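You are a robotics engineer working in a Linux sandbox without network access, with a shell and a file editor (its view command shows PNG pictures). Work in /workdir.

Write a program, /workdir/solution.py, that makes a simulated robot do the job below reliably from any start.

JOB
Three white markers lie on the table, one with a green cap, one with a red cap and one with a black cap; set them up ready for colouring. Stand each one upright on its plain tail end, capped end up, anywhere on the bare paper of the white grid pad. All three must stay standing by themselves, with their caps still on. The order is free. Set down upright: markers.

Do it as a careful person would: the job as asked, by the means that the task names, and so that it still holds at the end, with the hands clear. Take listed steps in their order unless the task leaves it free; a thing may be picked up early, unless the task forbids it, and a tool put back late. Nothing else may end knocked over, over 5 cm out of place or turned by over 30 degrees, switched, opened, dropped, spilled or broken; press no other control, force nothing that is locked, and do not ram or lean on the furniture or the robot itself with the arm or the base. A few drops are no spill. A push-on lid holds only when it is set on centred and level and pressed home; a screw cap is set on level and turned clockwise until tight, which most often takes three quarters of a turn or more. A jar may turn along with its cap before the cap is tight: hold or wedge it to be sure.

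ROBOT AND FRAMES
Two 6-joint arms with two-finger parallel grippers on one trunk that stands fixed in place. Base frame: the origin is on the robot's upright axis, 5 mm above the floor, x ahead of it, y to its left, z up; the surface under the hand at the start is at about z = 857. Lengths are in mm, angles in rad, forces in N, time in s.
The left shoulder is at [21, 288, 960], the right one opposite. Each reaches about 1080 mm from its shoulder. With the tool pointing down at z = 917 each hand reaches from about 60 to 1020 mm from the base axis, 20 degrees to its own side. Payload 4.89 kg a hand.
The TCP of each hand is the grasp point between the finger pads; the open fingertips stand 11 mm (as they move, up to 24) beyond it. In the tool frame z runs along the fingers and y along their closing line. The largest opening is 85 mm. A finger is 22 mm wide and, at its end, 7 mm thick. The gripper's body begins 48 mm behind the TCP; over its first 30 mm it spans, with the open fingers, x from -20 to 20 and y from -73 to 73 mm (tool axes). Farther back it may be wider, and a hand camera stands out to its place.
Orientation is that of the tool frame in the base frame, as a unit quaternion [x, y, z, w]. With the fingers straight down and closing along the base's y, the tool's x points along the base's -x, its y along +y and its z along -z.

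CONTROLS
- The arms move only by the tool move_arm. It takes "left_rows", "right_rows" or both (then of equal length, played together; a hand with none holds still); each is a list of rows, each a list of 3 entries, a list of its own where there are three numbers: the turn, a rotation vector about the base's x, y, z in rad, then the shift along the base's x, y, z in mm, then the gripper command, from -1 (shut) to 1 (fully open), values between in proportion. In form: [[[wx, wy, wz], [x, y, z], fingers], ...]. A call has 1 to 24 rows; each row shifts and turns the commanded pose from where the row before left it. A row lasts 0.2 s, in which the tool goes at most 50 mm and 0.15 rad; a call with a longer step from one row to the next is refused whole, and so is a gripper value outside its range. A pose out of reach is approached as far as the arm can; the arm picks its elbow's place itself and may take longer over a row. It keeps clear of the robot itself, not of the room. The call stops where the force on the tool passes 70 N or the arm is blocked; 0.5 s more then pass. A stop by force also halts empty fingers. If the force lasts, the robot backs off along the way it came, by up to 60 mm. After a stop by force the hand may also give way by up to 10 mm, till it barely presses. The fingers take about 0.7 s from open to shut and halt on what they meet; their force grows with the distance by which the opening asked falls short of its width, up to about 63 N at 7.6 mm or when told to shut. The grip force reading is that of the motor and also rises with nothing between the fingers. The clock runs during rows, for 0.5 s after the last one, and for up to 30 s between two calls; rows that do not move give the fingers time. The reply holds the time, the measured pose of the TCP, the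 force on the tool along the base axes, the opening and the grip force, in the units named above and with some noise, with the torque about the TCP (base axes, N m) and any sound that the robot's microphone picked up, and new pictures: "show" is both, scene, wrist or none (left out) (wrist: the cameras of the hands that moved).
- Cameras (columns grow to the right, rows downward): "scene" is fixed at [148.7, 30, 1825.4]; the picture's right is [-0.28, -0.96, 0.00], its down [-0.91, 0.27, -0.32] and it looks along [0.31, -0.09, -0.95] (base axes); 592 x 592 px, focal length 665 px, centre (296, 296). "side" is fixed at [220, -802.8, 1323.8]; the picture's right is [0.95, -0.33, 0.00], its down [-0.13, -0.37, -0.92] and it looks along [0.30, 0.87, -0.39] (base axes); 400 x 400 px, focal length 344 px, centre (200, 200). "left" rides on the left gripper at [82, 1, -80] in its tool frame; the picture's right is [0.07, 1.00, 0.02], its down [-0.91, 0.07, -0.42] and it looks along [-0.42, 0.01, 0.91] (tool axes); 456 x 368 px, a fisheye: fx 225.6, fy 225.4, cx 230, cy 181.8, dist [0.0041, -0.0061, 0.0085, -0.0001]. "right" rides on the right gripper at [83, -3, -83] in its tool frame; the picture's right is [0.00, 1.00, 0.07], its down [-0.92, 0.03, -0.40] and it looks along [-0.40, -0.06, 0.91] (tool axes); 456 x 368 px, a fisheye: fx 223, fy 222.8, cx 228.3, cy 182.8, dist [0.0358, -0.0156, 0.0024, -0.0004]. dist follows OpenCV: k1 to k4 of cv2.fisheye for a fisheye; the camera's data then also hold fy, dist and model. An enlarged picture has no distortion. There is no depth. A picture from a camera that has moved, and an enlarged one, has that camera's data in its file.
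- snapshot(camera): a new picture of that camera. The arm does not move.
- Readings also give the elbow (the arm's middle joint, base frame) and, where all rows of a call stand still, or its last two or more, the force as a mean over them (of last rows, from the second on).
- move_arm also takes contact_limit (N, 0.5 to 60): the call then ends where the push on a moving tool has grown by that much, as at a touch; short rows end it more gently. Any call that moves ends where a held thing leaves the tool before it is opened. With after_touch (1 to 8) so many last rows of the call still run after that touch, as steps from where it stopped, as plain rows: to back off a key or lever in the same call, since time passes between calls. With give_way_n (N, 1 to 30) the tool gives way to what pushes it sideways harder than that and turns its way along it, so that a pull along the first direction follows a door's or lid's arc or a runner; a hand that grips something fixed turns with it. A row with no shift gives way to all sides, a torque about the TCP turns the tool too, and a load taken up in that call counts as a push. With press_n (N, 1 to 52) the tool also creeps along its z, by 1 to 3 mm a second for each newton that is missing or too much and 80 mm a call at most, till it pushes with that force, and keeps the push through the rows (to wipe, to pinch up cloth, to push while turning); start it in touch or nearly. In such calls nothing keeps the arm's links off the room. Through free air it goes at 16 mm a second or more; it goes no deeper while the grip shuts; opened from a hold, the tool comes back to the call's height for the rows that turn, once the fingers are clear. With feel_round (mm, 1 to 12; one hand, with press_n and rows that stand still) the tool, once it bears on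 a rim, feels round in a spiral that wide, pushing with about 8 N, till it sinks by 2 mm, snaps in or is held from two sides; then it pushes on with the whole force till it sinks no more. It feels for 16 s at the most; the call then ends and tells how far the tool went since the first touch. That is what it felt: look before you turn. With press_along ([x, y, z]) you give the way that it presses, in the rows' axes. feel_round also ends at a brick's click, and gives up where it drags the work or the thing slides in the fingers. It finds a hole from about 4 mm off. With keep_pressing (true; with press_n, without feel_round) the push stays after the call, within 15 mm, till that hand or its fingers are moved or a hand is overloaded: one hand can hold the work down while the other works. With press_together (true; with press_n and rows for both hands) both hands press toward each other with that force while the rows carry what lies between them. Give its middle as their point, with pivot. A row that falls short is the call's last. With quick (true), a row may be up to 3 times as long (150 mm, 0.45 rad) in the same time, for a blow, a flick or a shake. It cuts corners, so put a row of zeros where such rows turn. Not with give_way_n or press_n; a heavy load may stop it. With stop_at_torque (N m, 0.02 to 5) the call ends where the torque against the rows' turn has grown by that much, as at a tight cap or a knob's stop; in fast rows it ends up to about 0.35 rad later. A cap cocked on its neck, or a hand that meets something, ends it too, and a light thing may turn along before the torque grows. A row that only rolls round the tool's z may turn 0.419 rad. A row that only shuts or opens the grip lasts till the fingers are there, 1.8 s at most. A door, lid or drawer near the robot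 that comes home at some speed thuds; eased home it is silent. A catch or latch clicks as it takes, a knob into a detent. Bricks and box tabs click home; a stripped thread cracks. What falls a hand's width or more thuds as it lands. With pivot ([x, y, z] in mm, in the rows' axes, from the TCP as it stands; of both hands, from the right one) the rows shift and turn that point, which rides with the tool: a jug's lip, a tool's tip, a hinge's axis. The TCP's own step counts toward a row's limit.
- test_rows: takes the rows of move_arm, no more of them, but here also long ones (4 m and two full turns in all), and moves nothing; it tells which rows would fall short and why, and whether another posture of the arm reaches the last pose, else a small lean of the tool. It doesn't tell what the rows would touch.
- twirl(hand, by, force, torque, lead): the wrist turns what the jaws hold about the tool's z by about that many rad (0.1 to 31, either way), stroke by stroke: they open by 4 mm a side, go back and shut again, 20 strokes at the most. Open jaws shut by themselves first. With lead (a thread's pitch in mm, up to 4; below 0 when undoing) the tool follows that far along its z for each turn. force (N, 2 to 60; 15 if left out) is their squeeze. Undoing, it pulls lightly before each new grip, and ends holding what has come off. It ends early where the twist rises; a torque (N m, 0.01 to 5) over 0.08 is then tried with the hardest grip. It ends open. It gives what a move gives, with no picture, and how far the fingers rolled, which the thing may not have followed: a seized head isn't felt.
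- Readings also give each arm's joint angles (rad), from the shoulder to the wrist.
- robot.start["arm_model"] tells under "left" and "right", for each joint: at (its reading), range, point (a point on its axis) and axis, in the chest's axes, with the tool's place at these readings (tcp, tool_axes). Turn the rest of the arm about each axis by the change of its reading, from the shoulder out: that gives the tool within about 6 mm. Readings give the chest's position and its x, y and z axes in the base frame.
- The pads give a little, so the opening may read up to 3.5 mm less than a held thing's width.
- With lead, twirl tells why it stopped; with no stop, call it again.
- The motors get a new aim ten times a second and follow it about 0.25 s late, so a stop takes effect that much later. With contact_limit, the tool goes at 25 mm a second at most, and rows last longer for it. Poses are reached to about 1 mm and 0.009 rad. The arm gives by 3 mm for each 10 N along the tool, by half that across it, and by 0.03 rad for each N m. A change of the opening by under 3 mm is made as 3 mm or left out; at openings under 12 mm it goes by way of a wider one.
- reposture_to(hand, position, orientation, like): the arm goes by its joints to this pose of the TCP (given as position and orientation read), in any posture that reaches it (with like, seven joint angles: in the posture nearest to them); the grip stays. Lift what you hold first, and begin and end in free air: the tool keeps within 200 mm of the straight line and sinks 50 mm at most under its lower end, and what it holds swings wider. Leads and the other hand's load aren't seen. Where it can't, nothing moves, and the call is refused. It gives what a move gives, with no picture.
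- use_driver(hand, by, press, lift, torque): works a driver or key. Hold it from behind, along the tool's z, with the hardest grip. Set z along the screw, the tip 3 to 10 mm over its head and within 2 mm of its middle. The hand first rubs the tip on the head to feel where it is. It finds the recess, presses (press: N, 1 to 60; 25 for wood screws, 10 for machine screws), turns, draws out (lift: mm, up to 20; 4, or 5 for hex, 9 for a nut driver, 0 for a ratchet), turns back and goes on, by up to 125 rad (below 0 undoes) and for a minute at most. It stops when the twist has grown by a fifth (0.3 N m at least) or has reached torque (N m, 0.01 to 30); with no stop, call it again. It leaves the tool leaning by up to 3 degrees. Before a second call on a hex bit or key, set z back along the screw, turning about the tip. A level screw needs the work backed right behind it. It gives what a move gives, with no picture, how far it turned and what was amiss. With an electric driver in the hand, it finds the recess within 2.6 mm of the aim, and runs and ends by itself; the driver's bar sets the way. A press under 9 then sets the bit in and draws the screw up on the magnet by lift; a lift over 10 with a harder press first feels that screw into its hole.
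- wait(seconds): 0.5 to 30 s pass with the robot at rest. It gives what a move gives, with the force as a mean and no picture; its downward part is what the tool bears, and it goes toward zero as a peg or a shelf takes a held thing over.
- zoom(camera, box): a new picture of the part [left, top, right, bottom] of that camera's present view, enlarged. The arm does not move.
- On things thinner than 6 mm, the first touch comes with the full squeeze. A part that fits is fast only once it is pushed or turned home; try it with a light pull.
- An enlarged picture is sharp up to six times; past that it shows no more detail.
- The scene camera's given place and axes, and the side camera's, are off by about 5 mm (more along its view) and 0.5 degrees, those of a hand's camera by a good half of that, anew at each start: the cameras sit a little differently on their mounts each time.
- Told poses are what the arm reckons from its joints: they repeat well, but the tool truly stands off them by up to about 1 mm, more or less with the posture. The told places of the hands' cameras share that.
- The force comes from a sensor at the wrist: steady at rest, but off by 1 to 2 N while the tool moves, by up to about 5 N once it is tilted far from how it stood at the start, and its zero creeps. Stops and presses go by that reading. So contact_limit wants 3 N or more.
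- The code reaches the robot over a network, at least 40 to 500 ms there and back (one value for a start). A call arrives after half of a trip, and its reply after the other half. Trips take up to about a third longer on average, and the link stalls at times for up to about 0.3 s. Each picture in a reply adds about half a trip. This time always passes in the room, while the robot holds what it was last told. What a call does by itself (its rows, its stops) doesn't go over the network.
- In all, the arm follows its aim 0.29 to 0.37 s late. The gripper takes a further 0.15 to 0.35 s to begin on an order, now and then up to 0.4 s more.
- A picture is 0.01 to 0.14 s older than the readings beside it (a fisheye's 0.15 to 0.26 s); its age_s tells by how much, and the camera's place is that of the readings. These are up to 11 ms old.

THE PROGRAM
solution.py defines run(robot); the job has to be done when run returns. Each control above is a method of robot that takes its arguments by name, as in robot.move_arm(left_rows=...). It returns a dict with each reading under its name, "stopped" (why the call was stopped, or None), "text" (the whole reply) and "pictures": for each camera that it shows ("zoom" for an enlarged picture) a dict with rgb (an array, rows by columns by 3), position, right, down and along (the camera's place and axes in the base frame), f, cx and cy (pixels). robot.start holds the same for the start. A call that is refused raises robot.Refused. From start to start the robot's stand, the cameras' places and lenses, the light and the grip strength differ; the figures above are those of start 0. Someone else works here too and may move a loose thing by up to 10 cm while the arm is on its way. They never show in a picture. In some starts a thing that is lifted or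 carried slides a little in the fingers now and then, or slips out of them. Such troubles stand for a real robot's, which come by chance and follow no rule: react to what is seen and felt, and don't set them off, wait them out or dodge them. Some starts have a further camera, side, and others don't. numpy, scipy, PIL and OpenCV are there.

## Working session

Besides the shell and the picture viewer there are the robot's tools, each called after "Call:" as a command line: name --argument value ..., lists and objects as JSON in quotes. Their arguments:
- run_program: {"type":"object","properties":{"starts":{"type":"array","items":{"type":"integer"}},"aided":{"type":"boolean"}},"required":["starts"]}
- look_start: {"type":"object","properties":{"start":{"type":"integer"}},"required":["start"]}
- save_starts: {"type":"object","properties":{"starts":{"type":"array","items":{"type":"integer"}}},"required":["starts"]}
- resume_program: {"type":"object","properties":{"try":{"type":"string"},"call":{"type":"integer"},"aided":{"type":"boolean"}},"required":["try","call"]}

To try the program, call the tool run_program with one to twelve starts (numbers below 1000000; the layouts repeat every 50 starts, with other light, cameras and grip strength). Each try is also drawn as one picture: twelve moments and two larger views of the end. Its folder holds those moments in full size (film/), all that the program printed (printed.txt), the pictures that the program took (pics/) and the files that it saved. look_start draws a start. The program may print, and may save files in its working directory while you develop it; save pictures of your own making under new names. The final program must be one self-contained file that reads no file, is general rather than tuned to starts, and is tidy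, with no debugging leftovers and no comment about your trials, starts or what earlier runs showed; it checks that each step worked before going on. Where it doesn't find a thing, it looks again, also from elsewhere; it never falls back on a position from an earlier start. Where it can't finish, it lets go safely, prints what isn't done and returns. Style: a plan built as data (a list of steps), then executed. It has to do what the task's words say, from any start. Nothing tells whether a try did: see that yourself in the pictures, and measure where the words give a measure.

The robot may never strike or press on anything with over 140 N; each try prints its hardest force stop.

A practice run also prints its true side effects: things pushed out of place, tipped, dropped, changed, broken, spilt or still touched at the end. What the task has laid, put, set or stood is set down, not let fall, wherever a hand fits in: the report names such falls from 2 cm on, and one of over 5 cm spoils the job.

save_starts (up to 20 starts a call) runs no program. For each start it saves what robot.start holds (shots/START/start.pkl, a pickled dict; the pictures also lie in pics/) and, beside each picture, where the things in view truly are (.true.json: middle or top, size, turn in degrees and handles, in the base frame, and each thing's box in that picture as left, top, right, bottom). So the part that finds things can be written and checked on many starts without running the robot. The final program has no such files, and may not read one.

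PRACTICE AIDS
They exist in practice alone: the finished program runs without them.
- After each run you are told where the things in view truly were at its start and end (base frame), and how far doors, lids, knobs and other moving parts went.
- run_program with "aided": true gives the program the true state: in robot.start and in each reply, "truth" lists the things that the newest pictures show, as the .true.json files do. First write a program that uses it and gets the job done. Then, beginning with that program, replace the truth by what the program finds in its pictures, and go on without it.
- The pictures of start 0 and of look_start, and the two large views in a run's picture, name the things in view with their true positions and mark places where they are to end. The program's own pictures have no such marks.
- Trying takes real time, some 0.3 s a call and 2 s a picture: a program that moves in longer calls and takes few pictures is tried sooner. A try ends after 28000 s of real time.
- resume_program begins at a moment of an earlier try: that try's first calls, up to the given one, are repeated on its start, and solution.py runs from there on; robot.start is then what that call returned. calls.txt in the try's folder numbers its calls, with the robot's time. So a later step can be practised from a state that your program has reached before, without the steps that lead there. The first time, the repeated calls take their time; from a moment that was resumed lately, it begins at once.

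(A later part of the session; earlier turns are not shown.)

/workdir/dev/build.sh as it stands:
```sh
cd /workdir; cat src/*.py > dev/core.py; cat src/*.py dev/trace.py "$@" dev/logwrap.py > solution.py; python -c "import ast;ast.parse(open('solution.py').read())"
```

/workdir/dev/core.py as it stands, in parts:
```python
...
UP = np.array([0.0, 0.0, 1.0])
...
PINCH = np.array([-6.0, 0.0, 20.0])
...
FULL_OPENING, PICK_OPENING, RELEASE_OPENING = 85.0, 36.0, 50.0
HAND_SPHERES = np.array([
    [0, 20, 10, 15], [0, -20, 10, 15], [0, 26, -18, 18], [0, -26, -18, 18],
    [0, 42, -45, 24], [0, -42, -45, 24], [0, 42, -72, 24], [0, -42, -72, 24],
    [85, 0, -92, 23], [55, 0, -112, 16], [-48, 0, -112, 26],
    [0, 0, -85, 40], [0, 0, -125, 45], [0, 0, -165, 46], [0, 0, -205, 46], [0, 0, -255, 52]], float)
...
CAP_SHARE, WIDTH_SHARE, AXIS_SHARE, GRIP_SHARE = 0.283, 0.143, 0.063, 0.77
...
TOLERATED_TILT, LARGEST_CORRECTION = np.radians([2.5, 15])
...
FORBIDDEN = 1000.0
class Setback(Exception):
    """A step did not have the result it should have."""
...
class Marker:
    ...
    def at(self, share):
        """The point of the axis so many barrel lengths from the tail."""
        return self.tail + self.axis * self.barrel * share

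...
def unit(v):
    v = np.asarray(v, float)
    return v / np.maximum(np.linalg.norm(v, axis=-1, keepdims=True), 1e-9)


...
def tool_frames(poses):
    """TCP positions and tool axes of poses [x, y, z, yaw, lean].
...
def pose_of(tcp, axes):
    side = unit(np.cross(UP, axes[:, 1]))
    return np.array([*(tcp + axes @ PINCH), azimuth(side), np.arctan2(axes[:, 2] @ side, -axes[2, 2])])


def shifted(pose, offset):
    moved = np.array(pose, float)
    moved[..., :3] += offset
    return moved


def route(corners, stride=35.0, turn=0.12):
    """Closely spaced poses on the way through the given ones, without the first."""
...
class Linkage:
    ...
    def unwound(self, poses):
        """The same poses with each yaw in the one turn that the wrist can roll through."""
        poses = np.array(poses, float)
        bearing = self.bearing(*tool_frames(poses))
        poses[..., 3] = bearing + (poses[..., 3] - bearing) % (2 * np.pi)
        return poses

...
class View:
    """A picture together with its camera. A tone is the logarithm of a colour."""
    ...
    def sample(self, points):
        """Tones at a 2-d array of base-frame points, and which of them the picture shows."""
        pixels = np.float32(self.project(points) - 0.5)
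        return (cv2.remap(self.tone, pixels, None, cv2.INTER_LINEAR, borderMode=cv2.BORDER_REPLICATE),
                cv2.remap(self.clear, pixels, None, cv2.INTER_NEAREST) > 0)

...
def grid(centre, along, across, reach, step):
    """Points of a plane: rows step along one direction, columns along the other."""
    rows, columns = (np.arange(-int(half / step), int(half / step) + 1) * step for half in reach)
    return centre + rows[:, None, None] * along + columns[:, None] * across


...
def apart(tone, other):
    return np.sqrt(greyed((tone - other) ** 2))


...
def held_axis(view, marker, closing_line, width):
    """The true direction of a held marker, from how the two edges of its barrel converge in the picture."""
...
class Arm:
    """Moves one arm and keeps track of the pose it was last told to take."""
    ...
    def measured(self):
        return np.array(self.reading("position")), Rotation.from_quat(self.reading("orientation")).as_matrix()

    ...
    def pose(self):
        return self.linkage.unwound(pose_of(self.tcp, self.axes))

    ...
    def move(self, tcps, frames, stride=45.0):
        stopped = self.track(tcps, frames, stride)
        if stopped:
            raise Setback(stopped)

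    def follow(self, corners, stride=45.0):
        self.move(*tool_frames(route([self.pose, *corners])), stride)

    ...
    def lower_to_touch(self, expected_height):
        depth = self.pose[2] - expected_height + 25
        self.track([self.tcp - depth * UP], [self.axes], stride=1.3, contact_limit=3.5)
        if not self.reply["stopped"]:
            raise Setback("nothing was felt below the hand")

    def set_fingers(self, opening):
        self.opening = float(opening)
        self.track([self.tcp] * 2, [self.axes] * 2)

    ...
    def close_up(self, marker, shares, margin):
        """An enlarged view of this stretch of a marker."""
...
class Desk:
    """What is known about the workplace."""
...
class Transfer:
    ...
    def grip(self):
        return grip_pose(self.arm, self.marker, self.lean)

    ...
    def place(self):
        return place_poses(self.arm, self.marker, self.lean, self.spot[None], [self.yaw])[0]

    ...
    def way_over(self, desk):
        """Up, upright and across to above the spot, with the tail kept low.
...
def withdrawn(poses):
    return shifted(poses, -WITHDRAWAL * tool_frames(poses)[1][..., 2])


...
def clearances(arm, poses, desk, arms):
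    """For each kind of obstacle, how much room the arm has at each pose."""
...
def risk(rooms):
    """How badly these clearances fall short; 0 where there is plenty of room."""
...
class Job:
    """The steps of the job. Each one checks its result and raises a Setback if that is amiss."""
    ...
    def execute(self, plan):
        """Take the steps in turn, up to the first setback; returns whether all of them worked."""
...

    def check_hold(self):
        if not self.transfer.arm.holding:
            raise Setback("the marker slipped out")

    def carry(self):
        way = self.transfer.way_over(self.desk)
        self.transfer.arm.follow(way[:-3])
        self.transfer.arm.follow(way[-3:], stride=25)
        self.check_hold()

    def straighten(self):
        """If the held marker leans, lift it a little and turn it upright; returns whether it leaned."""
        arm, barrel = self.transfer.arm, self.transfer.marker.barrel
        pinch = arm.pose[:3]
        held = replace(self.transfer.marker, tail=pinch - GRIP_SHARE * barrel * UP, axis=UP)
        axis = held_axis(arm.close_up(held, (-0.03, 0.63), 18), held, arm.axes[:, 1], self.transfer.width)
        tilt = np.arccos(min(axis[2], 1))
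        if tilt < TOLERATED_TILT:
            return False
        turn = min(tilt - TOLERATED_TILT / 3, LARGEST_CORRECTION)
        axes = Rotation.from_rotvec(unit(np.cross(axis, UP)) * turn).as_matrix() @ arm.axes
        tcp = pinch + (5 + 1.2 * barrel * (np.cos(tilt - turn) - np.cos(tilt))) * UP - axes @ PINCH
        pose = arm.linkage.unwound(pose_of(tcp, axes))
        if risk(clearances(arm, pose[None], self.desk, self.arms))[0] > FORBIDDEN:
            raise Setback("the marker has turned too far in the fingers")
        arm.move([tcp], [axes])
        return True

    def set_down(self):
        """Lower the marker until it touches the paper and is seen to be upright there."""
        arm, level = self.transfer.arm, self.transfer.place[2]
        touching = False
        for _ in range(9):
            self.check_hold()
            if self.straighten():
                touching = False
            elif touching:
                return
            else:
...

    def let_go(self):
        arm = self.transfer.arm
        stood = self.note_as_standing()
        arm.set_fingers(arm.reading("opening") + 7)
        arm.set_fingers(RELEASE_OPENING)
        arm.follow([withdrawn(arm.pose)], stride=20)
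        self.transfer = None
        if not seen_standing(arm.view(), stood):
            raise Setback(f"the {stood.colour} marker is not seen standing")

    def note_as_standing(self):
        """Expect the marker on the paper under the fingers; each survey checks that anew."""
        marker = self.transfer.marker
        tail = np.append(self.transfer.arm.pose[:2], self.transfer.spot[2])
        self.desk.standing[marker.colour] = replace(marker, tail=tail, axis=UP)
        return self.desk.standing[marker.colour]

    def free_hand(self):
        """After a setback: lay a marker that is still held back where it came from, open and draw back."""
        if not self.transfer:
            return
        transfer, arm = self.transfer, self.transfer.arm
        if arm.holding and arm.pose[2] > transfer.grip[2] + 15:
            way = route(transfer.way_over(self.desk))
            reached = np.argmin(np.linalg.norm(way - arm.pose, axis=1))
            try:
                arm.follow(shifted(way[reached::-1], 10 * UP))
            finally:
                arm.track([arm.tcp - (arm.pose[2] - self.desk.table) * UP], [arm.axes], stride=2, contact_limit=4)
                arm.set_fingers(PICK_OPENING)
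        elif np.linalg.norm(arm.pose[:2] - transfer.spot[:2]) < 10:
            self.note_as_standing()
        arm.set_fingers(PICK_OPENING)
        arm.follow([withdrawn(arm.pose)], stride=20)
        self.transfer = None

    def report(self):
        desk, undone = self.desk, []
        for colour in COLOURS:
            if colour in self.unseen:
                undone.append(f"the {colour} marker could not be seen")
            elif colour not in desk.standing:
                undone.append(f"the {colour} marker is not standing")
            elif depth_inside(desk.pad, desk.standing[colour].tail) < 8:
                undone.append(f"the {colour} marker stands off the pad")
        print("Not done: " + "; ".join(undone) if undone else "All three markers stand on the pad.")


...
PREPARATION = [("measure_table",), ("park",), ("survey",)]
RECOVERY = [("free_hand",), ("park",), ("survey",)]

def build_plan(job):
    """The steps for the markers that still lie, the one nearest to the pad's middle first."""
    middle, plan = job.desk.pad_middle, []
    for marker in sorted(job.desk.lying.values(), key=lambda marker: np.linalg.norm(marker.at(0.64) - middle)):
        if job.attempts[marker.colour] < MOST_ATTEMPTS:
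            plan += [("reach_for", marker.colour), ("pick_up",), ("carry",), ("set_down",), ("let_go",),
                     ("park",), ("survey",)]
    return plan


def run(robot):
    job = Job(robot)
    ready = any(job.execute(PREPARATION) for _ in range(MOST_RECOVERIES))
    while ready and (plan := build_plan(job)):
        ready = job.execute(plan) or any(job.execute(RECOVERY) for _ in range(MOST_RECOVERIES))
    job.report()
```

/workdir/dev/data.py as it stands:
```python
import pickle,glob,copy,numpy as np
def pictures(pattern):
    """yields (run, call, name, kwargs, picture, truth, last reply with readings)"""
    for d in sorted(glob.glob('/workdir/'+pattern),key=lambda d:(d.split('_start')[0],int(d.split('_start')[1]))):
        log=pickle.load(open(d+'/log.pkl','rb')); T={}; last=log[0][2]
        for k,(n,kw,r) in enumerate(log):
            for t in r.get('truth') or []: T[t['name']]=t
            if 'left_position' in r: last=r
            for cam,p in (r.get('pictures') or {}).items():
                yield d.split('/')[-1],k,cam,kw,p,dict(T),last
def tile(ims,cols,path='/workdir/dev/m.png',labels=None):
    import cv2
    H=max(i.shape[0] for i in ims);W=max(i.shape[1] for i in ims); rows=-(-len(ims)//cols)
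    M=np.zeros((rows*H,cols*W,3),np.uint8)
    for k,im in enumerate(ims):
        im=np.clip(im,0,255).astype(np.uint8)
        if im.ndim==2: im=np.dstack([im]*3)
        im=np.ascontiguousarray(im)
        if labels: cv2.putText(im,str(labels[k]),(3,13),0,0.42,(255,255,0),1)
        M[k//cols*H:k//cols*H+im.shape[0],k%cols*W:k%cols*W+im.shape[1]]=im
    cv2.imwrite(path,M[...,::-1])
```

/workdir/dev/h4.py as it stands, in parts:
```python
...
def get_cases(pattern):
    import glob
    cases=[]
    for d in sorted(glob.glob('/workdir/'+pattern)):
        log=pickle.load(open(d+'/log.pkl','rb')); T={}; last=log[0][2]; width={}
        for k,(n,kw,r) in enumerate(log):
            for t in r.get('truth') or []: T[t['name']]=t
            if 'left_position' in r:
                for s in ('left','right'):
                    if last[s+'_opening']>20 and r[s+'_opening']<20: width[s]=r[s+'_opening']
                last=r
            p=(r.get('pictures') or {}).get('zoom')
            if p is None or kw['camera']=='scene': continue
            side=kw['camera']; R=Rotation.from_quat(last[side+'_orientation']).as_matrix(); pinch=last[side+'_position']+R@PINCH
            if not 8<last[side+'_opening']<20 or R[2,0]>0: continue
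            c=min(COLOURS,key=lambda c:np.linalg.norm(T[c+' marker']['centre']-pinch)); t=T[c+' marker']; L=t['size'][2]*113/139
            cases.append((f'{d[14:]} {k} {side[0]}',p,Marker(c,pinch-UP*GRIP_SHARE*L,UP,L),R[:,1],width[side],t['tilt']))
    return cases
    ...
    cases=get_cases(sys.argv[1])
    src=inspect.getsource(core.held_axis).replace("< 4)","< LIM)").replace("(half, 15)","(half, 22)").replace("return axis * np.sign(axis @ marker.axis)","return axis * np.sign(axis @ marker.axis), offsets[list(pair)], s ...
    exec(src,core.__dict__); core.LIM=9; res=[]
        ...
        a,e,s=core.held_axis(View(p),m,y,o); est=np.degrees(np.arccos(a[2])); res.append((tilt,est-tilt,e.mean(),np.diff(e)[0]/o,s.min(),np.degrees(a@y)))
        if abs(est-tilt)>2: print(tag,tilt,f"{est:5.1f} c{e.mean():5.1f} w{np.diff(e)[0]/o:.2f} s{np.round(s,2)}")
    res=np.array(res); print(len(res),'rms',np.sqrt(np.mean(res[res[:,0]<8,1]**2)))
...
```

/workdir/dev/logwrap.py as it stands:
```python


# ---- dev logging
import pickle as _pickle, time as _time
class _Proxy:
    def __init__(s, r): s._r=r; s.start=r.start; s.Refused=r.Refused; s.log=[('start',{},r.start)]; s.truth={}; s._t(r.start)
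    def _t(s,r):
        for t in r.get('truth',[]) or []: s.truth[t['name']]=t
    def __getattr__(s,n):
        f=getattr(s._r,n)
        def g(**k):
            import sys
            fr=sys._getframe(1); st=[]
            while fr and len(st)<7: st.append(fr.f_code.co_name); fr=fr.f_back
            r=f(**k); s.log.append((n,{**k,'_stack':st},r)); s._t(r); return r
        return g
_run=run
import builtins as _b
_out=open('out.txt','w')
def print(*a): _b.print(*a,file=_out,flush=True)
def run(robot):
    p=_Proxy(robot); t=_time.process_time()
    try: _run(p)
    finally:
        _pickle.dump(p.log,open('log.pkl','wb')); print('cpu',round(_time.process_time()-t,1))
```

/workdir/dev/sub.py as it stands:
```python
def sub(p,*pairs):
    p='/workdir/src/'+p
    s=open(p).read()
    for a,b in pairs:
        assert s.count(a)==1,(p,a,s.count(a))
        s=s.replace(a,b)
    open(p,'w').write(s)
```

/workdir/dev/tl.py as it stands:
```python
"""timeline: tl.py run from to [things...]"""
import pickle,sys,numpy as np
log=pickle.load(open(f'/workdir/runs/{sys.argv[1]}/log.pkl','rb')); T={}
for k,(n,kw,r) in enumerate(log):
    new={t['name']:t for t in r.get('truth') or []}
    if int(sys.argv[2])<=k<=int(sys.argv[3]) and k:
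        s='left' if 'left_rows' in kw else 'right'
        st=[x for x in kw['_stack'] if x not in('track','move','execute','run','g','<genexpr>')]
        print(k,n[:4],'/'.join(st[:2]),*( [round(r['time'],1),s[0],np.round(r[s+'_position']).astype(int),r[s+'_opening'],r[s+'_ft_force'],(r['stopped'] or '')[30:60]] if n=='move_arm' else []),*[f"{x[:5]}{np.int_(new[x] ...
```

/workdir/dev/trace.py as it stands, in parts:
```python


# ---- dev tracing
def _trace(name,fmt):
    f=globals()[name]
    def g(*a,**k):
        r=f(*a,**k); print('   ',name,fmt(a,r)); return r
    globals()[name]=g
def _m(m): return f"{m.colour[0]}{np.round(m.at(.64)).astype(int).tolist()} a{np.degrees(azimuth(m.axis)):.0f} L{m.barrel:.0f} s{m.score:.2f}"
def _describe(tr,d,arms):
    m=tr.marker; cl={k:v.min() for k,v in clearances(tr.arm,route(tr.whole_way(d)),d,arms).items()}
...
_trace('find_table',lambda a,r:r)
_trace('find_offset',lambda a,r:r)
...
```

```bash
cd /workdir && python dev/tl.py 010_start706 60 80 'black marker' 'grid paper pad'; grep choose runs/010_start706/out.txt; echo; python dev/tl.py 010_start1114 12 52 'green marker' 'red marker' 'grid paper pad';  grep choose runs/010_start1114/out.txt
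```

```text
60 move follow/pick_up 124.2 l [373 -88 758] 35.6 [-1.3, 0.5, -0.4]  black[390 -83 705]t90 grid [638  86 702]t0
61 zoom close_up/look_closely black[390 -83 705]t90 grid [638  86 702]t0
62 move lower_to_touch/pick_up 130.0 l [373 -88 727] 35.6 [-0.9, 0.2, -0.6]  black[390 -83 705]t90 grid [638  86 702]t0
63 move lower_to_touch/pick_up 131.5 l [373 -88 724] 35.6 [-1.2, -0.2, -0.5] the force on the tool changed  black[390 -83 705]t90 grid [638  86 702]t0
64 move shift/pick_up 132.5 l [373 -88 726] 35.6 [-1.3, 0.0, -0.8]  black[390 -83 705]t90 grid [638  86 702]t0
65 move set_fingers/pick_up 134.1 l [373 -88 726] 14.8 [-1.2, 0.1, -0.8]  black[390 -82 705]t90 grid [638  86 702]t0
66 move follow/carry 139.6 l [468 -76 805] 14.8 [0.9, 3.3, 0.5]  black[484 -88 785]t4 grid [638  86 702]t0
67 move follow/carry 140.4 l [472 -77 804] 14.8 [0.6, 3.7, 0.3]  black[490 -88 786]t0 grid [638  86 702]t0
68 move follow/carry 142.3 l [531 -78 821] 14.8 [-1.9, 1.9, 1.1]  black[533 -82 765]t17 grid [642  88 702]t0
69 zoom close_up/straighten black[533 -82 765]t17 grid [642  88 702]t0
70 move follow/free_hand 147.5 l [424 -86 820] 14.8 [-0.7, -0.2, 5.9]  the held thing left the tool; black[435 -78 762]t16 grid [643  88 702]t0
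71 move free_hand/<module> 148.6 l [424 -86 820] 14.8 [-0.1, 0.1, 1.5] the force on the tool changed  black[435 -78 762]t16 grid [643  88 702]t0
72 move set_fingers/free_hand 150.2 l [424 -85 820] 35.6 [-0.5, -0.4, 0.6]  black[ 415 -125  705]t90 grid [643  88 702]t0
73 move set_fingers/free_hand 151.3 l [424 -85 820] 35.6 [-0.5, -0.5, 0.5]  black[ 415 -125  705]t90 grid [643  88 702]t0
74 move follow/free_hand 153.1 l [429 -78 890] 35.6 [0.1, -0.5, -0.2]  black[ 415 -125  705]t90 grid [643  88 702]t0
75 move follow/park 157.8 l [453 421 999] 35.6 [-0.9, -0.4, -0.4]  black[ 415 -125  705]t90 grid [643  88 702]t0
76 snap scene_view/views black[ 415 -125  705]t90 grid [643  88 702]t0
77 test can_follow/choose_transfer black[ 415 -125  705]t90 grid [643  88 702]t0
78 move follow/reach_for 169.6 l [ 402 -136  855] 35.6 [-1.5, 0.0, -0.6]  black[ 415 -125  705]t90 grid [643  88 702]t0
79 move follow/reach_for 170.4 l [ 402 -136  827] 35.6 [-0.7, 0.0, -1.7]  black[ 415 -125  705]t90 grid [643  88 702]t0
80 zoom close_up/look_closely black[ 415 -125  705]t90 grid [643  88 702]t0
    choose_transfer green near l l30 dir-150 s[557.  29. 709.] T703 
    choose_transfer red far  r l35 dir  45 s[533. 232. 705.] T699 
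    choose_transfer black near l l25 dir -30 s[549. -88. 705.] T699 cl-5
    choose_transfer black near l l25 dir -15 s[565. -88. 705.] T699 cl-0.81 tr19

12 move follow/reach_for 20.0 l [404  24 788] 36.8 [0.6, 1.4, 1.0]  green[382  18 661]t90 red m[ 374 -133  661]t90 grid [629  51 658]t0
13 zoom close_up/look_closely green[382  18 661]t90 red m[ 374 -133  661]t90 grid [629  51 658]t0
14 move follow/pick_up 21.8 l [402  23 721] 36.8 [1.2, 1.0, 1.0]  green[382  18 661]t90 red m[ 374 -133  661]t90 grid [629  51 658]t0
15 zoom close_up/look_closely green[382  18 661]t90 red m[ 374 -133  661]t90 grid [629  51 658]t0
16 move lower_to_touch/pick_up 28.0 l [402  23 690] 36.8 [1.1, 1.1, 1.1]  green[382  18 661]t90 red m[ 374 -133  661]t90 grid [629  51 658]t0
17 move lower_to_touch/pick_up 30.7 l [402  23 680] 36.8 [1.0, 1.4, 1.4]  the force on the tool changed green[382  18 661]t90 red m[ 374 -133  661]t90 grid [629  51 658]t0
18 move shift/pick_up 31.7 l [402  23 682] 36.8 [0.6, 1.0, 0.3]  green[382  18 661]t90 red m[ 374 -133  661]t90 grid [629  51 658]t0
19 move set_fingers/pick_up 33.5 l [402  23 682] 14.0 [0.7, 1.2, 0.3]  green[382  18 661]t90 red m[ 374 -133  661]t90 grid [629  51 658]t0
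20 move follow/carry 35.4 l [411  23 726] 0.0 [0.5, 0.5, 0.0] the held thing left the tool;  green[391  20 661]t90 red m[ 374 -133  661]t90 grid [629  51 658]t0
21 move set_fingers/free_hand 37.2 l [411  23 726] 36.0 [0.2, 0.6, -0.2]  green[391  20 661]t90 red m[ 374 -133  661]t90 grid [629  51 658]t0
22 move follow/free_hand 39.2 l [426  20 795] 36.0 [0.2, 0.3, 0.0]  green[391  20 661]t90 red m[ 374 -133  661]t90 grid [629  51 658]t0
23 move follow/park 43.2 l [453 420 955] 36.0 [0.1, -0.6, 0.2]  green[391  20 661]t90 red m[ 374 -133  661]t90 grid [629  51 658]t0
24 move follow/park 44.7 r [ 454 -420  955] 36.0 [-0.4, 0.4, -0.1]  green[391  20 661]t90 red m[ 374 -133  661]t90 grid [629  51 658]t0
25 snap scene_view/views green[391  20 661]t90 red m[ 374 -133  661]t90 grid [629  51 658]t0
26 test can_follow/choose_transfer green[391  20 661]t90 red m[ 374 -133  661]t90 grid [629  51 658]t0
27 move follow/reach_for 55.8 l [415  22 782] 36.0 [0.7, 0.9, 0.2]  green[391  20 661]t90 red m[ 374 -133  661]t90 grid [629  51 658]t0
28 zoom close_up/look_closely green[391  20 661]t90 red m[ 374 -133  661]t90 grid [629  51 658]t0
29 move follow/pick_up 57.5 l [411  20 713] 36.0 [0.9, 1.0, 0.9]  green[391  20 661]t90 red m[ 374 -133  661]t90 grid [629  51 658]t0
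30 zoom close_up/look_closely green[391  20 661]t90 red m[ 374 -133  661]t90 grid [629  51 658]t0
31 move lower_to_touch/pick_up 63.7 l [412  20 683] 36.0 [0.3, 0.8, 0.9]  green[391  20 661]t90 red m[ 374 -133  661]t90 grid [629  51 658]t0
32 move lower_to_touch/pick_up 65.2 l [412  20 680] 36.0 [0.5, 0.9, 0.9] the force on the tool changed  green[391  20 661]t90 red m[ 374 -133  661]t90 grid [629  51 658]t0
33 move shift/pick_up 66.3 l [412  20 682] 36.0 [0.8, 1.0, 0.5]  green[391  20 661]t90 red m[ 374 -133  661]t90 grid [629  51 658]t0
34 move set_fingers/pick_up 68.1 l [412  20 682] 14.0 [0.9, 0.7, 0.6]  green[390  19 661]t90 red m[ 374 -133  661]t90 grid [629  51 658]t0
35 move follow/carry 73.3 l [481  40 758] 14.0 [1.6, 6.0, 0.1]  green[476  19 737]t0 red m[ 374 -133  661]t90 grid [629  51 658]t0
36 move follow/carry 75.8 l [567  39 774] 14.0 [1.7, 6.5, 0.5]  green[561  19 753]t0 red m[ 374 -133  661]t90 grid [629  51 658]t0
37 zoom close_up/straighten green[561  19 753]t0 red m[ 374 -133  661]t90 grid [629  51 658]t0
38 move straighten/set_down 77.2 l [567  39 778] 14.0 [1.7, 6.5, 0.2]  green[561  18 758]t2 red m[ 374 -133  661]t90 grid [629  51 658]t0
39 zoom close_up/straighten green[561  18 758]t2 red m[ 374 -133  661]t90 grid [629  51 658]t0
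40 move lower_to_touch/set_down 83.4 l [567  39 748] 14.0 [1.9, 6.0, 0.7]  green[561  18 727]t2 red m[ 374 -133  661]t90 grid [629  51 658]t0
41 move lower_to_touch/set_down 85.6 l [566  39 741] 14.0 [2.1, 6.3, 1.2] the force on the tool changed  green[561  18 721]t2 red m[ 374 -133  661]t90 grid [629  51 658]t0
42 zoom close_up/straighten green[561  18 721]t2 red m[ 374 -133  661]t90 grid [629  51 658]t0
43 move straighten/set_down 87.1 l [567  38 750] 14.0 [2.1, 5.6, 0.0]  green[562  20 727]t6 red m[ 374 -133  661]t90 grid [629  51 658]t0
44 zoom close_up/straighten green[562  20 727]t6 red m[ 374 -133  661]t90 grid [629  51 658]t0
45 move lower_to_touch/set_down 89.7 l [566  38 744] 14.0 [1.6, 5.4, 1.2] the force on the tool changed  green[561  20 721]t6 red m[ 374 -133  661]t90 grid [629  51 658]t0
46 zoom close_up/straighten green[561  20 721]t6 red m[ 374 -133  661]t90 grid [629  51 658]t0
47 move set_fingers/let_go 91.8 l [566  38 744] 21.2 [1.6, 5.6, 1.2]  green[560  22 721]t4 red m[ 374 -133  661]t90 grid [629  51 658]t0
48 move set_fingers/let_go 93.9 l [566  38 744] 50.0 [1.6, 5.5, 1.0]  green[561  23 721]t4 red m[ 374 -133  661]t90 grid [629  51 658]t0
49 move follow/let_go 95.5 l [581  93 785] 50.0 [1.9, 5.1, 0.3]  green[561  23 721]t3 red m[ 374 -133  661]t90 grid [629  51 658]t0
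50 snap view/let_go green[564  28 721]t2 red m[ 374 -133  661]t90 grid [629  51 658]t0
51 move follow/park 101.0 l [454 421 955] 36.0 [0.7, -0.2, 0.1]  green[563  26 721]t0 red m[ 374 -133  661]t90 grid [629  51 658]t0
52 snap scene_view/views green[563  26 721]t0 red m[ 374 -133  661]t90 grid [629  51 658]t0
    choose_transfer green far  l l30 dir-105 s[555.  17. 668.] T662 
    choose_transfer green far  l l30 dir-105 s[561.  19. 661.] T655 
    choose_transfer black far  r l35 dir  45 s[531. 195. 661.] T655 cl13
    choose_transfer black far  r l35 dir  45 s[547. 179. 661.] T655 cl15
    choose_transfer red far  l l30 dir -30 s[ 563. -109.  661.] T655 cl-11
```

```bash
cd /workdir/dev && cat > h5.py <<'E'
import sys,inspect
from h4 import *
src=inspect.getsource(core.held_axis).replace("return axis * np.sign(axis @ marker.axis)","return axis * np.sign(axis @ marker.axis), offsets[list(pair)], strength[list(pair)],slopes[list(pair)],pair,edges,tone")
exec(src,core.__dict__); ims=[];lab=[]
for tag,p,m,y,o,tilt in get_cases(sys.argv[1]):
    a,e,s,sl,pair,edges,tone=core.held_axis(View(p),m,y,o); est=np.degrees(np.arccos(a[2]))
    if abs(est-tilt)<float(sys.argv[2]): continue
    print(tag,tilt,f"{est:5.1f} c{e.mean():5.1f} w{np.diff(e)[0]/o:.2f} s{np.round(s,2)}",sl)
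    im=np.exp(tone); im=np.ascontiguousarray(np.clip((im-im.mean())*2.5+128,0,255)); E=np.repeat(edges,5,0)[:len(im)]*500; E=np.dstack([E]*3)
    for c,k in zip(pair,sl):
        for r in range(0,len(im),25): cv2.circle(E,(int(round(c+k*r)),r),1,(255,0,0),-1)
    ims.append(np.vstack([im[:,90:-90],E[:,90:-90]])); lab.append(tag[9:])
tile(ims,min(len(ims),7),labels=lab)
E
python h5.py 'runs/010_start1114' 1.5
```

```text
010_start1114 37 l 0   1.7 c -0.5 w0.98 s[0.32 0.28] [0.005 0.008]
010_start1114 42 l 2   8.1 c -0.8 w1.00 s[0.2  0.29] [ 0.012 -0.003]
010_start1114 44 l 6   0.8 c -0.9 w1.01 s[0.28 0.28] [-0.0005  0.001 ]
010_start1114 46 l 6   1.1 c -0.4 w1.01 s[0.27 0.28] [-0.002  0.   ]
```

View /workdir/dev/m.png

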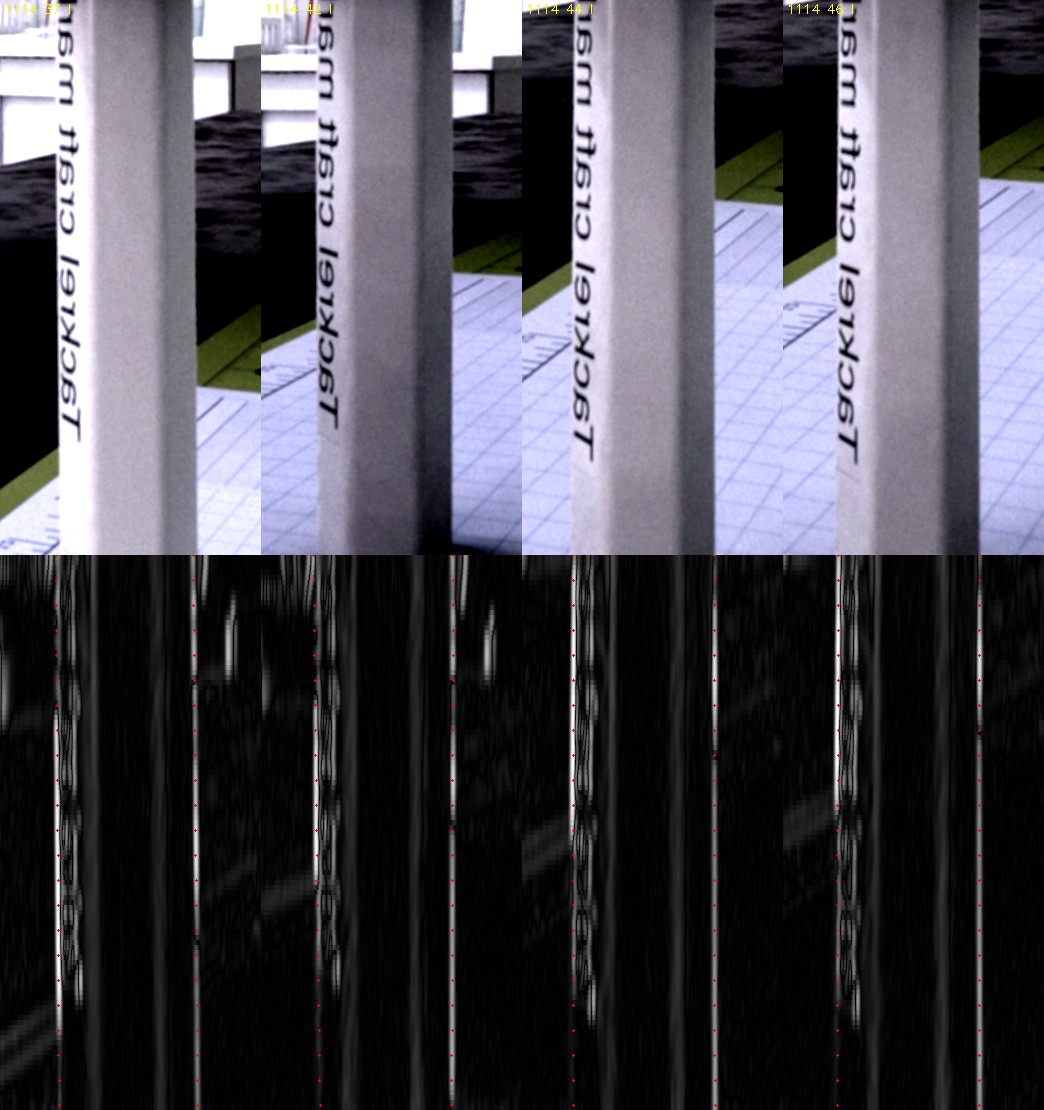

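```bash
cd /workdir/dev && cat > h6.py <<'E'
import sys,os
from h4 import *
if not os.path.exists('strips.pkl'):
    S=[]
    for tag,p,m,y,o,tilt in get_cases('runs/0*'):
        if tilt>20 or tag[:3] in('001','002','003'): continue
        v=View(p); half=.28*m.barrel; upper=m.at(.59)
        tone,_=v.sample(grid(upper-half*m.axis,-m.axis,y,(half,22),.1))
        S.append((tag,np.uint8(np.round(np.exp(tone)-8)),v.eye,upper,y,o,tilt))
    pickle.dump(S,open('strips.pkl','wb'))
S=pickle.load(open('strips.pkl','rb'))
def fit(edges,eye,upper,y,width,signed=None):
    slopes = np.linspace(-0.05, 0.05, 201)
    def shear(e,slope): return cv2.warpAffine(e, np.float32([[1, 5 * slope, 0], [0, 1, 0]]), e.shape[1::-1],flags=cv2.INTER_CUBIC | cv2.WARP_INVERSE_MAP)
    lines = np.array([shear(edges,s).mean(axis=0) for s in slopes])
    strength, slopes = lines.max(axis=0), slopes[lines.argmax(axis=0)]
    offsets = (np.arange(len(strength)) - len(strength) // 2) * .1
    span, centre = offsets - offsets[:, None], (offsets + offsets[:, None]) / 2
    plausible = (np.abs(span / width - 1.02) < 0.1) & (np.abs(centre) < 9)
    pair = np.unravel_index(np.argmax(strength * strength[:, None] * plausible), plausible.shape)
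    axis = unit(np.cross(*[np.cross(upper + offsets[e] * y - eye, slopes[e] * y - UP) for e in pair]))
    return np.degrees(np.arccos(abs(axis[2])))
def grad(im,gamma=2.2,sx=1,sy=8,lx=20):
    light=cv2.GaussianBlur(((np.float32(im)+8)/100)**gamma,(0,0),sigmaX=sx,sigmaY=sy)[::5]
    level=cv2.GaussianBlur(light,(0,0),sigmaX=lx,sigmaY=.5)
    return apart(np.gradient(light,axis=1)/level,0)
def loc(g,c,w=7): return g/(cv2.dilate(g,np.ones((1,w)))+c)
def ev(code):
    f=eval('lambda im:'+code)
    e=np.array([fit(f(im),eye,u,y,o)-t for tag,im,eye,u,y,o,t in S]); t=np.array([s[-1] for s in S]); z=t<8
    o=np.argsort(-np.abs(e*z))[:5]
    print(f"{code:42s} rms {np.sqrt(np.mean(e[z]**2)):.2f} n>2 {np.sum(np.abs(e[z])>2)} big {np.sqrt(np.mean(e[~z]**2)):.2f}",*[f"{S[k][0][9:-2]}:{e[k]:.1f}" for k in o],flush=True)
if __name__=='__main__':
    for c in sys.argv[1:]: ev(c)
E
sed -i "s#log=pickle.load(open(d+'/log.pkl','rb')); T={}; last=log\[0\]\[2\]; width={}#if not os.path.exists(d+'/log.pkl') or d[14:17]<'004': continue\n        log=pickle.load(open(d+'/log.pkl','rb')); T={}; last=log[0][2]; width={}#" h4.py
time python h6.py 'soft(grad(im),.4)'; (python h6.py 'loc(grad(im),.1)' 'loc(grad(im),.03)' 'loc(grad(im,sy=20),.03)' 'loc(grad(im,sy=20),.1)' > a.txt &  python h6.py 'soft(grad(im,gamma=1.5),.4)' 'loc(grad(im,gamma=1.5),.05)' 'loc(grad(im,gamma=1),.03)' 'loc(grad(im,gamma=3),.1)' > b.txt; wait); cat a.txt b.txt
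```

```text
soft(grad(im),.4)                          rms 0.99 n>2 11 big 6.17 1114 42:6.1 1114 44:-5.2 1114 46:-4.9 33 84:3.2 1012 46:2.9
loc(grad(im),.1)                           rms 1.01 n>2 13 big 7.88 1114 42:6.1 1114 46:-5.2 1114 44:-5.2 33 84:3.2 1012 46:2.9
loc(grad(im),.03)                          rms 1.10 n>2 20 big 7.93 1114 42:6.1 1114 44:-5.7 1114 46:-4.9 10 44:3.6 33 84:3.5
loc(grad(im,sy=20),.03)                    rms 1.11 n>2 18 big 6.26 1114 42:7.7 1114 44:-5.5 1114 46:-4.9 33 84:3.7 10 44:3.3
loc(grad(im,sy=20),.1)                     rms 1.06 n>2 14 big 6.19 1114 42:7.7 1114 46:-5.2 1114 44:-5.2 10 44:3.6 33 84:3.5
soft(grad(im,gamma=1.5),.4)                rms 1.04 n>2 14 big 7.91 1114 42:5.9 1114 46:-4.9 1114 44:-4.9 33 84:3.7 15 19:3.6
loc(grad(im,gamma=1.5),.05)                rms 1.07 n>2 15 big 7.91 1114 42:5.9 1114 44:-5.5 1114 46:-4.9 33 84:3.5 1012 46:2.9
loc(grad(im,gamma=1),.03)                  rms 1.12 n>2 21 big 7.91 1114 42:6.1 1114 46:-4.9 15 21:4.1 33 84:3.7 33 88:3.4
loc(grad(im,gamma=3),.1)                   rms 0.99 n>2 14 big 7.95 1114 42:5.9 1114 44:-5.5 1114 46:-4.6 28 71:2.6 1012 46:2.6
real	0m46.007s
user	0m43.968s
sys	0m2.603s
```

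```bash
cd /workdir/dev && python - <<'E'
from h6 import *
ims=[];lab=[]
for tag,im,eye,u,y,o,t in S:
    if 'start1114' in tag and tag.split()[1] in('37','39','42','44'):
        a=np.hstack([im[:,130:165],im[:,265:300]]); a=cv2.resize(a,(70*5,len(a)),interpolation=cv2.INTER_NEAREST)
        ims.append(a*1.6); lab.append(tag[9:]+f' t{t}')
tile(ims,4,labels=lab)
log=pickle.load(open('/workdir/runs/010_start1114/log.pkl','rb'))
for k in (34,35,36,38,41,43,45,47,51):
    r=log[k][2]; T={t['name']:t for t in r['truth']}; R=Rotation.from_quat(r['left_orientation']).as_matrix()
    print(k,np.round(np.degrees(pose_of(np.array(r['left_position']),R)[3:]),1),round(np.degrees(R[2,1]),1),T['green marker'],T.get('green marker cap',{}).get('centre'))
E
```

```text
34 [-176.9   30. ] -0.1 {'name': 'green marker', 'centre': [390.0, 19.0, 661.0], 'size': [13.0, 14.0, 122.0], 'yaw': 93.0, 'tilt': 90, 'foot_top_z': [652.0, 671.0]} [443.0, 22.0, 661.0]
35 [ 75.1 -60.1] 0.2 {'name': 'green marker', 'centre': [476.0, 19.0, 737.0], 'size': [13.0, 14.0, 122.0], 'yaw': -45.0, 'tilt': 0, 'foot_top_z': [676.0, 798.0]} [476.0, 19.0, 790.0]
36 [ 75.1 -60.1] 0.2 {'name': 'green marker', 'centre': [561.0, 19.0, 753.0], 'size': [13.0, 14.0, 122.0], 'yaw': -45.0, 'tilt': 0, 'foot_top_z': [692.0, 814.0]} [561.0, 19.0, 806.0]
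38 [ 75.2 -62. ] -0.4 {'name': 'green marker', 'centre': [561.0, 18.0, 758.0], 'size': [13.0, 14.0, 122.0], 'yaw': -45.0, 'tilt': 2, 'foot_top_z': [697.0, 820.0]} [562.0, 20.0, 811.0]
41 [ 75.2 -62. ] -0.4 {'name': 'green marker', 'centre': [561.0, 18.0, 721.0], 'size': [13.0, 14.0, 122.0], 'yaw': -45.0, 'tilt': 2, 'foot_top_z': [660.0, 782.0]} [562.0, 20.0, 774.0]
43 [ 75.2 -54.4] -0.4 {'name': 'green marker', 'centre': [562.0, 20.0, 727.0], 'size': [13.0, 14.0, 122.0], 'yaw': -45.0, 'tilt': 6, 'foot_top_z': [666.0, 789.0]} [560.0, 15.0, 780.0]
45 [ 75.2 -54.4] -0.4 {'name': 'green marker', 'centre': [561.0, 20.0, 721.0], 'size': [13.0, 14.0, 122.0], 'yaw': -45.0, 'tilt': 6, 'foot_top_z': [660.0, 783.0]} [560.0, 15.0, 774.0]
47 [ 75.2 -54.4] -0.4 {'name': 'green marker', 'centre': [560.0, 22.0, 721.0], 'size': [13.0, 14.0, 122.0], 'yaw': -45.0, 'tilt': 4, 'foot_top_z': [660.0, 783.0]} [557.0, 19.0, 774.0]
51 [179.9   0. ] 0.1 {'name': 'green marker', 'centre': [563.0, 26.0, 721.0], 'size': [13.0, 14.0, 122.0], 'yaw': -45.0, 'tilt': 0, 'foot_top_z': [660.0, 782.0]} None
```

View /workdir/dev/m.png

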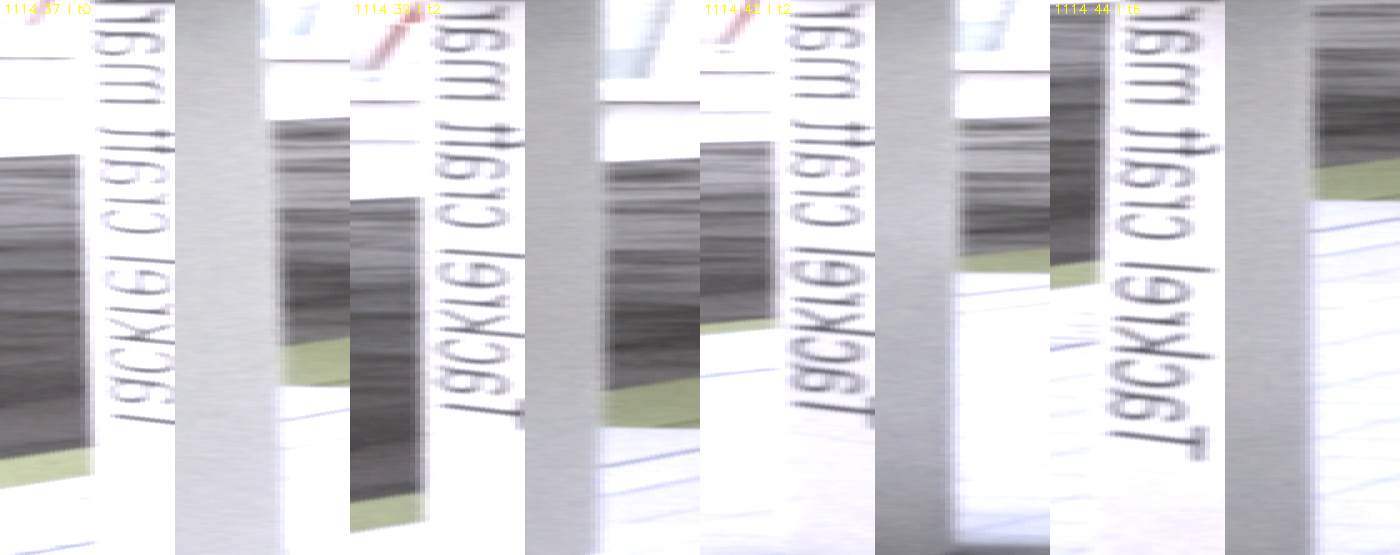

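```bash
cd /workdir/dev && cat >> h6.py <<'E'
E
sed -i 's/^def loc(/def er(im,a=1,w=3): return np.float32(im)*(1-a)+a*cv2.erode(im,np.ones((1,w)))\ndef loc(/' h6.py
(python h6.py 'soft(grad(er(im)),.4)' 'soft(grad(er(im,.5)),.4)' 'soft(grad(er(im),gamma=1),.2)' 'soft(grad(er(im),gamma=1.5),.3)' > a.txt &  python h6.py 'soft(grad(im,lx=60),.4)' 'soft(grad(im,gamma=4),.6)' 'soft(grad(im,sx=.5),.4)' 'soft(grad(im,gamma=3,sx=.5),2)' > b.txt; wait); cat a.txt b.txt
```

```text
soft(grad(er(im)),.4)                      rms 1.36 n>2 34 big 7.87 33 84:4.5 32 95:4.2 6 69:3.9 9 69:3.8 1114 101:3.5
soft(grad(er(im,.5)),.4)                   rms 1.07 n>2 19 big 7.92 33 84:5.2 1114 46:-4.4 10 42:3.0 9 69:3.0 1114 44:-3.0
soft(grad(er(im),gamma=1),.2)              rms 1.25 n>2 28 big 8.25 33 84:5.0 33 91:4.8 32 95:3.9 9 69:3.5 25 48:3.4
soft(grad(er(im),gamma=1.5),.3)            rms 1.32 n>2 30 big 7.84 33 84:4.7 33 91:4.5 32 95:4.2 25 48:3.7 1114 101:3.5
soft(grad(im,lx=60),.4)                    rms 1.02 n>2 15 big 3.47 1114 42:6.1 1114 44:-5.2 1114 46:-4.6 33 84:3.2 31 44:3.0
soft(grad(im,gamma=4),.6)                  rms 0.99 n>2 18 big 3.58 1114 44:-5.2 1114 46:-4.4 31 44:3.7 28 71:2.6 3 20:2.5
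soft(grad(im,sx=.5),.4)                    rms 1.01 n>2 13 big 7.74 1114 42:6.1 1114 44:-5.2 1114 46:-4.9 33 84:4.3 31 44:3.2
soft(grad(im,gamma=3,sx=.5),2)             rms 0.92 n>2 11 big 6.05 1114 42:6.1 1114 46:-4.4 14 38:2.8 33 88:2.7 28 71:2.6
```

```bash
cd /workdir/dev && python - <<'E'
from core import *
import pickle
log=pickle.load(open('/workdir/runs/010_start706/log.pkl','rb'))
class R: start=log[0][2]
arms=[Arm(R,'left'),Arm(R,'right')]
for a in arms: a.reply=log[68][2]; a.tcp,a.axes=a.measured()
c=np.array([638,86,705.]); 
desk=Desk(699.,c+np.array([[125,195,0],[-125,195,0],[125,-195,0],[-125,-195,0]]))
p=arms[0].pose; print(p,np.degrees(p[3:]))
for d in (-15,-10,-5,0,5,10,15):
    q=p+[0,0,10,0,np.radians(d)]
    print(d,{k:round(float(v[0]),2) for k,v in clearances(arms[0],q[None],desk,arms).items()})
E
```

```text
[548.96905274 -87.85971007 818.1384054    2.61767735  -1.13219711] [149.98186404 -64.87011606]
-15 {'joints': 0.93, 'own arm': 77.57, 'table': -14.73, 'clutter': -1.37, 'trunk': 97.7, 'other arm': 284.38, 'standing': 948.0}
-10 {'joints': 0.89, 'own arm': 78.12, 'table': 10.03, 'clutter': -0.54, 'trunk': 93.47, 'other arm': 280.0, 'standing': 948.0}
-5 {'joints': 0.86, 'own arm': 78.74, 'table': 35.2, 'clutter': 0.3, 'trunk': 91.08, 'other arm': 277.17, 'standing': 948.0}
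0 {'joints': 0.84, 'own arm': 79.42, 'table': 55.32, 'clutter': 1.14, 'trunk': 92.87, 'other arm': 275.95, 'standing': 948.0}
5 {'joints': 0.82, 'own arm': 80.14, 'table': 67.65, 'clutter': 1.98, 'trunk': 100.78, 'other arm': 276.36, 'standing': 948.0}
10 {'joints': 0.82, 'own arm': 80.88, 'table': 80.16, 'clutter': 2.82, 'trunk': 113.88, 'other arm': 278.4, 'standing': 948.0}
15 {'joints': 0.83, 'own arm': 81.62, 'table': 92.75, 'clutter': 3.65, 'trunk': 130.94, 'other arm': 282.01, 'standing': 948.0}
```

```bash
cd /workdir/dev && python - <<'E'
from sub import sub
s=open('/workdir/src/60_job.py').read()
a=s.index("    def check_hold(self):"); b=s.index("    def let_go(self):")
s=s[:a]+'''    def check_hold(self):
        if not self.transfer.arm.holding:
            raise Setback("the marker slipped out")

    def carry(self):
        way = self.transfer.way_over(self.desk)
        self.transfer.arm.follow(way[:-3])
        self.transfer.arm.follow(way[-3:], stride=25)
        self.check_hold()

    def straighten(self):
        """Turn the hand until its camera sees the marker upright; it may have turned in the fingers."""
        transfer, arm, barrel = self.transfer, self.transfer.arm, self.transfer.marker.barrel
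        for _ in range(5):
            pinch = arm.pose[:3]
            held = replace(transfer.marker, tail=pinch - GRIP_SHARE * barrel * UP, axis=UP)
            axis = held_axis(arm.close_up(held, (-0.03, 0.63), 18), held, arm.axes[:, 1], transfer.width)
            tilt = np.arccos(min(axis[2], 1))
            if tilt < TOLERATED_TILT:
                return
            turn = min(tilt - TOLERATED_TILT / 3, LARGEST_CORRECTION)
            axes = Rotation.from_rotvec(unit(np.cross(axis, UP)) * turn).as_matrix() @ arm.axes
            tcp = pinch + (3 + 1.2 * barrel * (np.cos(tilt - turn) - np.cos(tilt))) * UP - axes @ PINCH
            lowered = arm.linkage.unwound([*transfer.place[:3], *pose_of(tcp, axes)[3:]])
            if risk(clearances(arm, lowered[None], self.desk, self.arms))[0] > FORBIDDEN:
                break
            arm.move([tcp], [axes])
        raise Setback("the marker has turned too far in the fingers")

    def set_down(self):
        """Lower the marker onto the paper. A touch that comes early has to be felt twice."""
        arm, level = self.transfer.arm, self.transfer.place[2]
        arm.lower_to_touch(level)
        if arm.pose[2] > level + 6:
            arm.lower_to_touch(level)
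        self.check_hold()

'''+s[b:]
a=s.index("    def free_hand(self):"); b=s.index("    def report(self):")
s=s[:a]+'''    def carry_back(self):
        """Take a marker that is still held back to where it lay."""
        transfer = self.transfer
        if transfer and transfer.arm.holding and transfer.arm.pose[2] > transfer.grip[2] + 15:
            way = route(transfer.way_over(self.desk))
            reached = np.argmin(np.linalg.norm((way - transfer.arm.pose) * [1, 1, 0, 100, 100], axis=1))
            transfer.arm.follow(shifted(way[reached::-1], 22 * UP))

    def free_hand(self):
        """Put down whatever is held, open the fingers and draw back."""
        if not self.transfer:
            return
        arm = self.transfer.arm
        if arm.holding:
            arm.lower_to_touch(self.desk.table)
        if np.linalg.norm(arm.pose[:2] - self.transfer.spot[:2]) < 10:
            self.note_as_standing()
        arm.set_fingers(PICK_OPENING)
        self.transfer = None
        arm.follow([withdrawn(arm.pose)], stride=20)

'''+s[b:]
open('/workdir/src/60_job.py','w').write(s)
sub('60_job.py',('''RECOVERY = [("free_hand",), ("park",), ("survey",)]''','''RECOVERY = [("carry_back",), ("free_hand",), ("park",), ("survey",)]
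RETREAT = [("free_hand",), ("park",)]'''),
('''("pick_up",), ("carry",), ("set_down",), ("let_go",),
                     ("park",), ("survey",)]''','''("pick_up",), ("carry",), ("straighten",), ("set_down",),
                     ("let_go",), ("park",), ("survey",)]'''),
('''    job.report()''','''    job.execute(RETREAT)
    job.report()'''))
E
sh build.sh; python - <<'E'
import sys; sys.path.insert(0,'/workdir/dev')
from core import *
for lean in (5,10,15,20,25,30):
    tcp,ax=tool_frames(np.array([0,0,6+.77*100,0,np.radians(lean-90)]))
    c=tcp+HAND_SPHERES[:,:3]@ax.T
    print(lean,np.round(c[:,2]-HAND_SPHERES[:,3])[4:])
E
```

```text
5 [ 59.  59.  61.  61. -21.  18. 110.  46.  45.  47.  51.  49.]
10 [ 64.  64.  69.  69. -10.  30. 121.  55.  57.  63.  70.  73.]
15 [ 70.  70.  77.  77.   1.  42. 132.  64.  70.  79.  89.  96.]
20 [ 76.  76.  85.  85.  13.  55. 142.  73.  82.  95. 108. 119.]
25 [ 81.  81.  92.  92.  25.  68. 151.  82.  94. 110. 127. 142.]
30 [ 86.  86. 100. 100.  37.  80. 159.  90. 105. 124. 144. 163.]
```

```bash
cd /workdir/dev && cat > inject.py <<'E'


# ---- dev fault injection: first attempt of each marker is released leaning, or dropped on the way
_carry,_straighten=Job.carry,Job.straighten
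def _rng(job):
    if not hasattr(job,'rng'): job.rng=np.random.default_rng(int(abs(job.arms[0].home[0])*10)+1)
    return job.rng
def carry(self):
    t=self.transfer; self.fault=None
    if self.attempts[t.marker.colour]==1:
        self.fault=_rng(self).choice(['drop','lean','none'],p=[.35,.45,.2])
    if self.fault=='drop':
        way=route(t.way_over(self.desk)); k=_rng(self).integers(len(way)//3,len(way))
        t.arm.follow(way[:k]); t.arm.opening=30.; print('INJECT drop',k,len(way)); t.arm.follow(way[k:k+4]); t.arm.set_fingers(30)
        raise Setback('injected')
    _carry(self)
def straighten(self):
    _straighten(self)
    if self.fault=='lean':
        arm=self.transfer.arm; d=_rng(self).choice([-9,11]) if self.transfer.lean>.5 else 11; print('INJECT lean',d)
        arm.follow([arm.pose+[0,0,0,0,np.radians(d)]])
Job.carry,Job.straighten=carry,straighten
E
sh build.sh dev/inject.py
```

```text
(no output)
```

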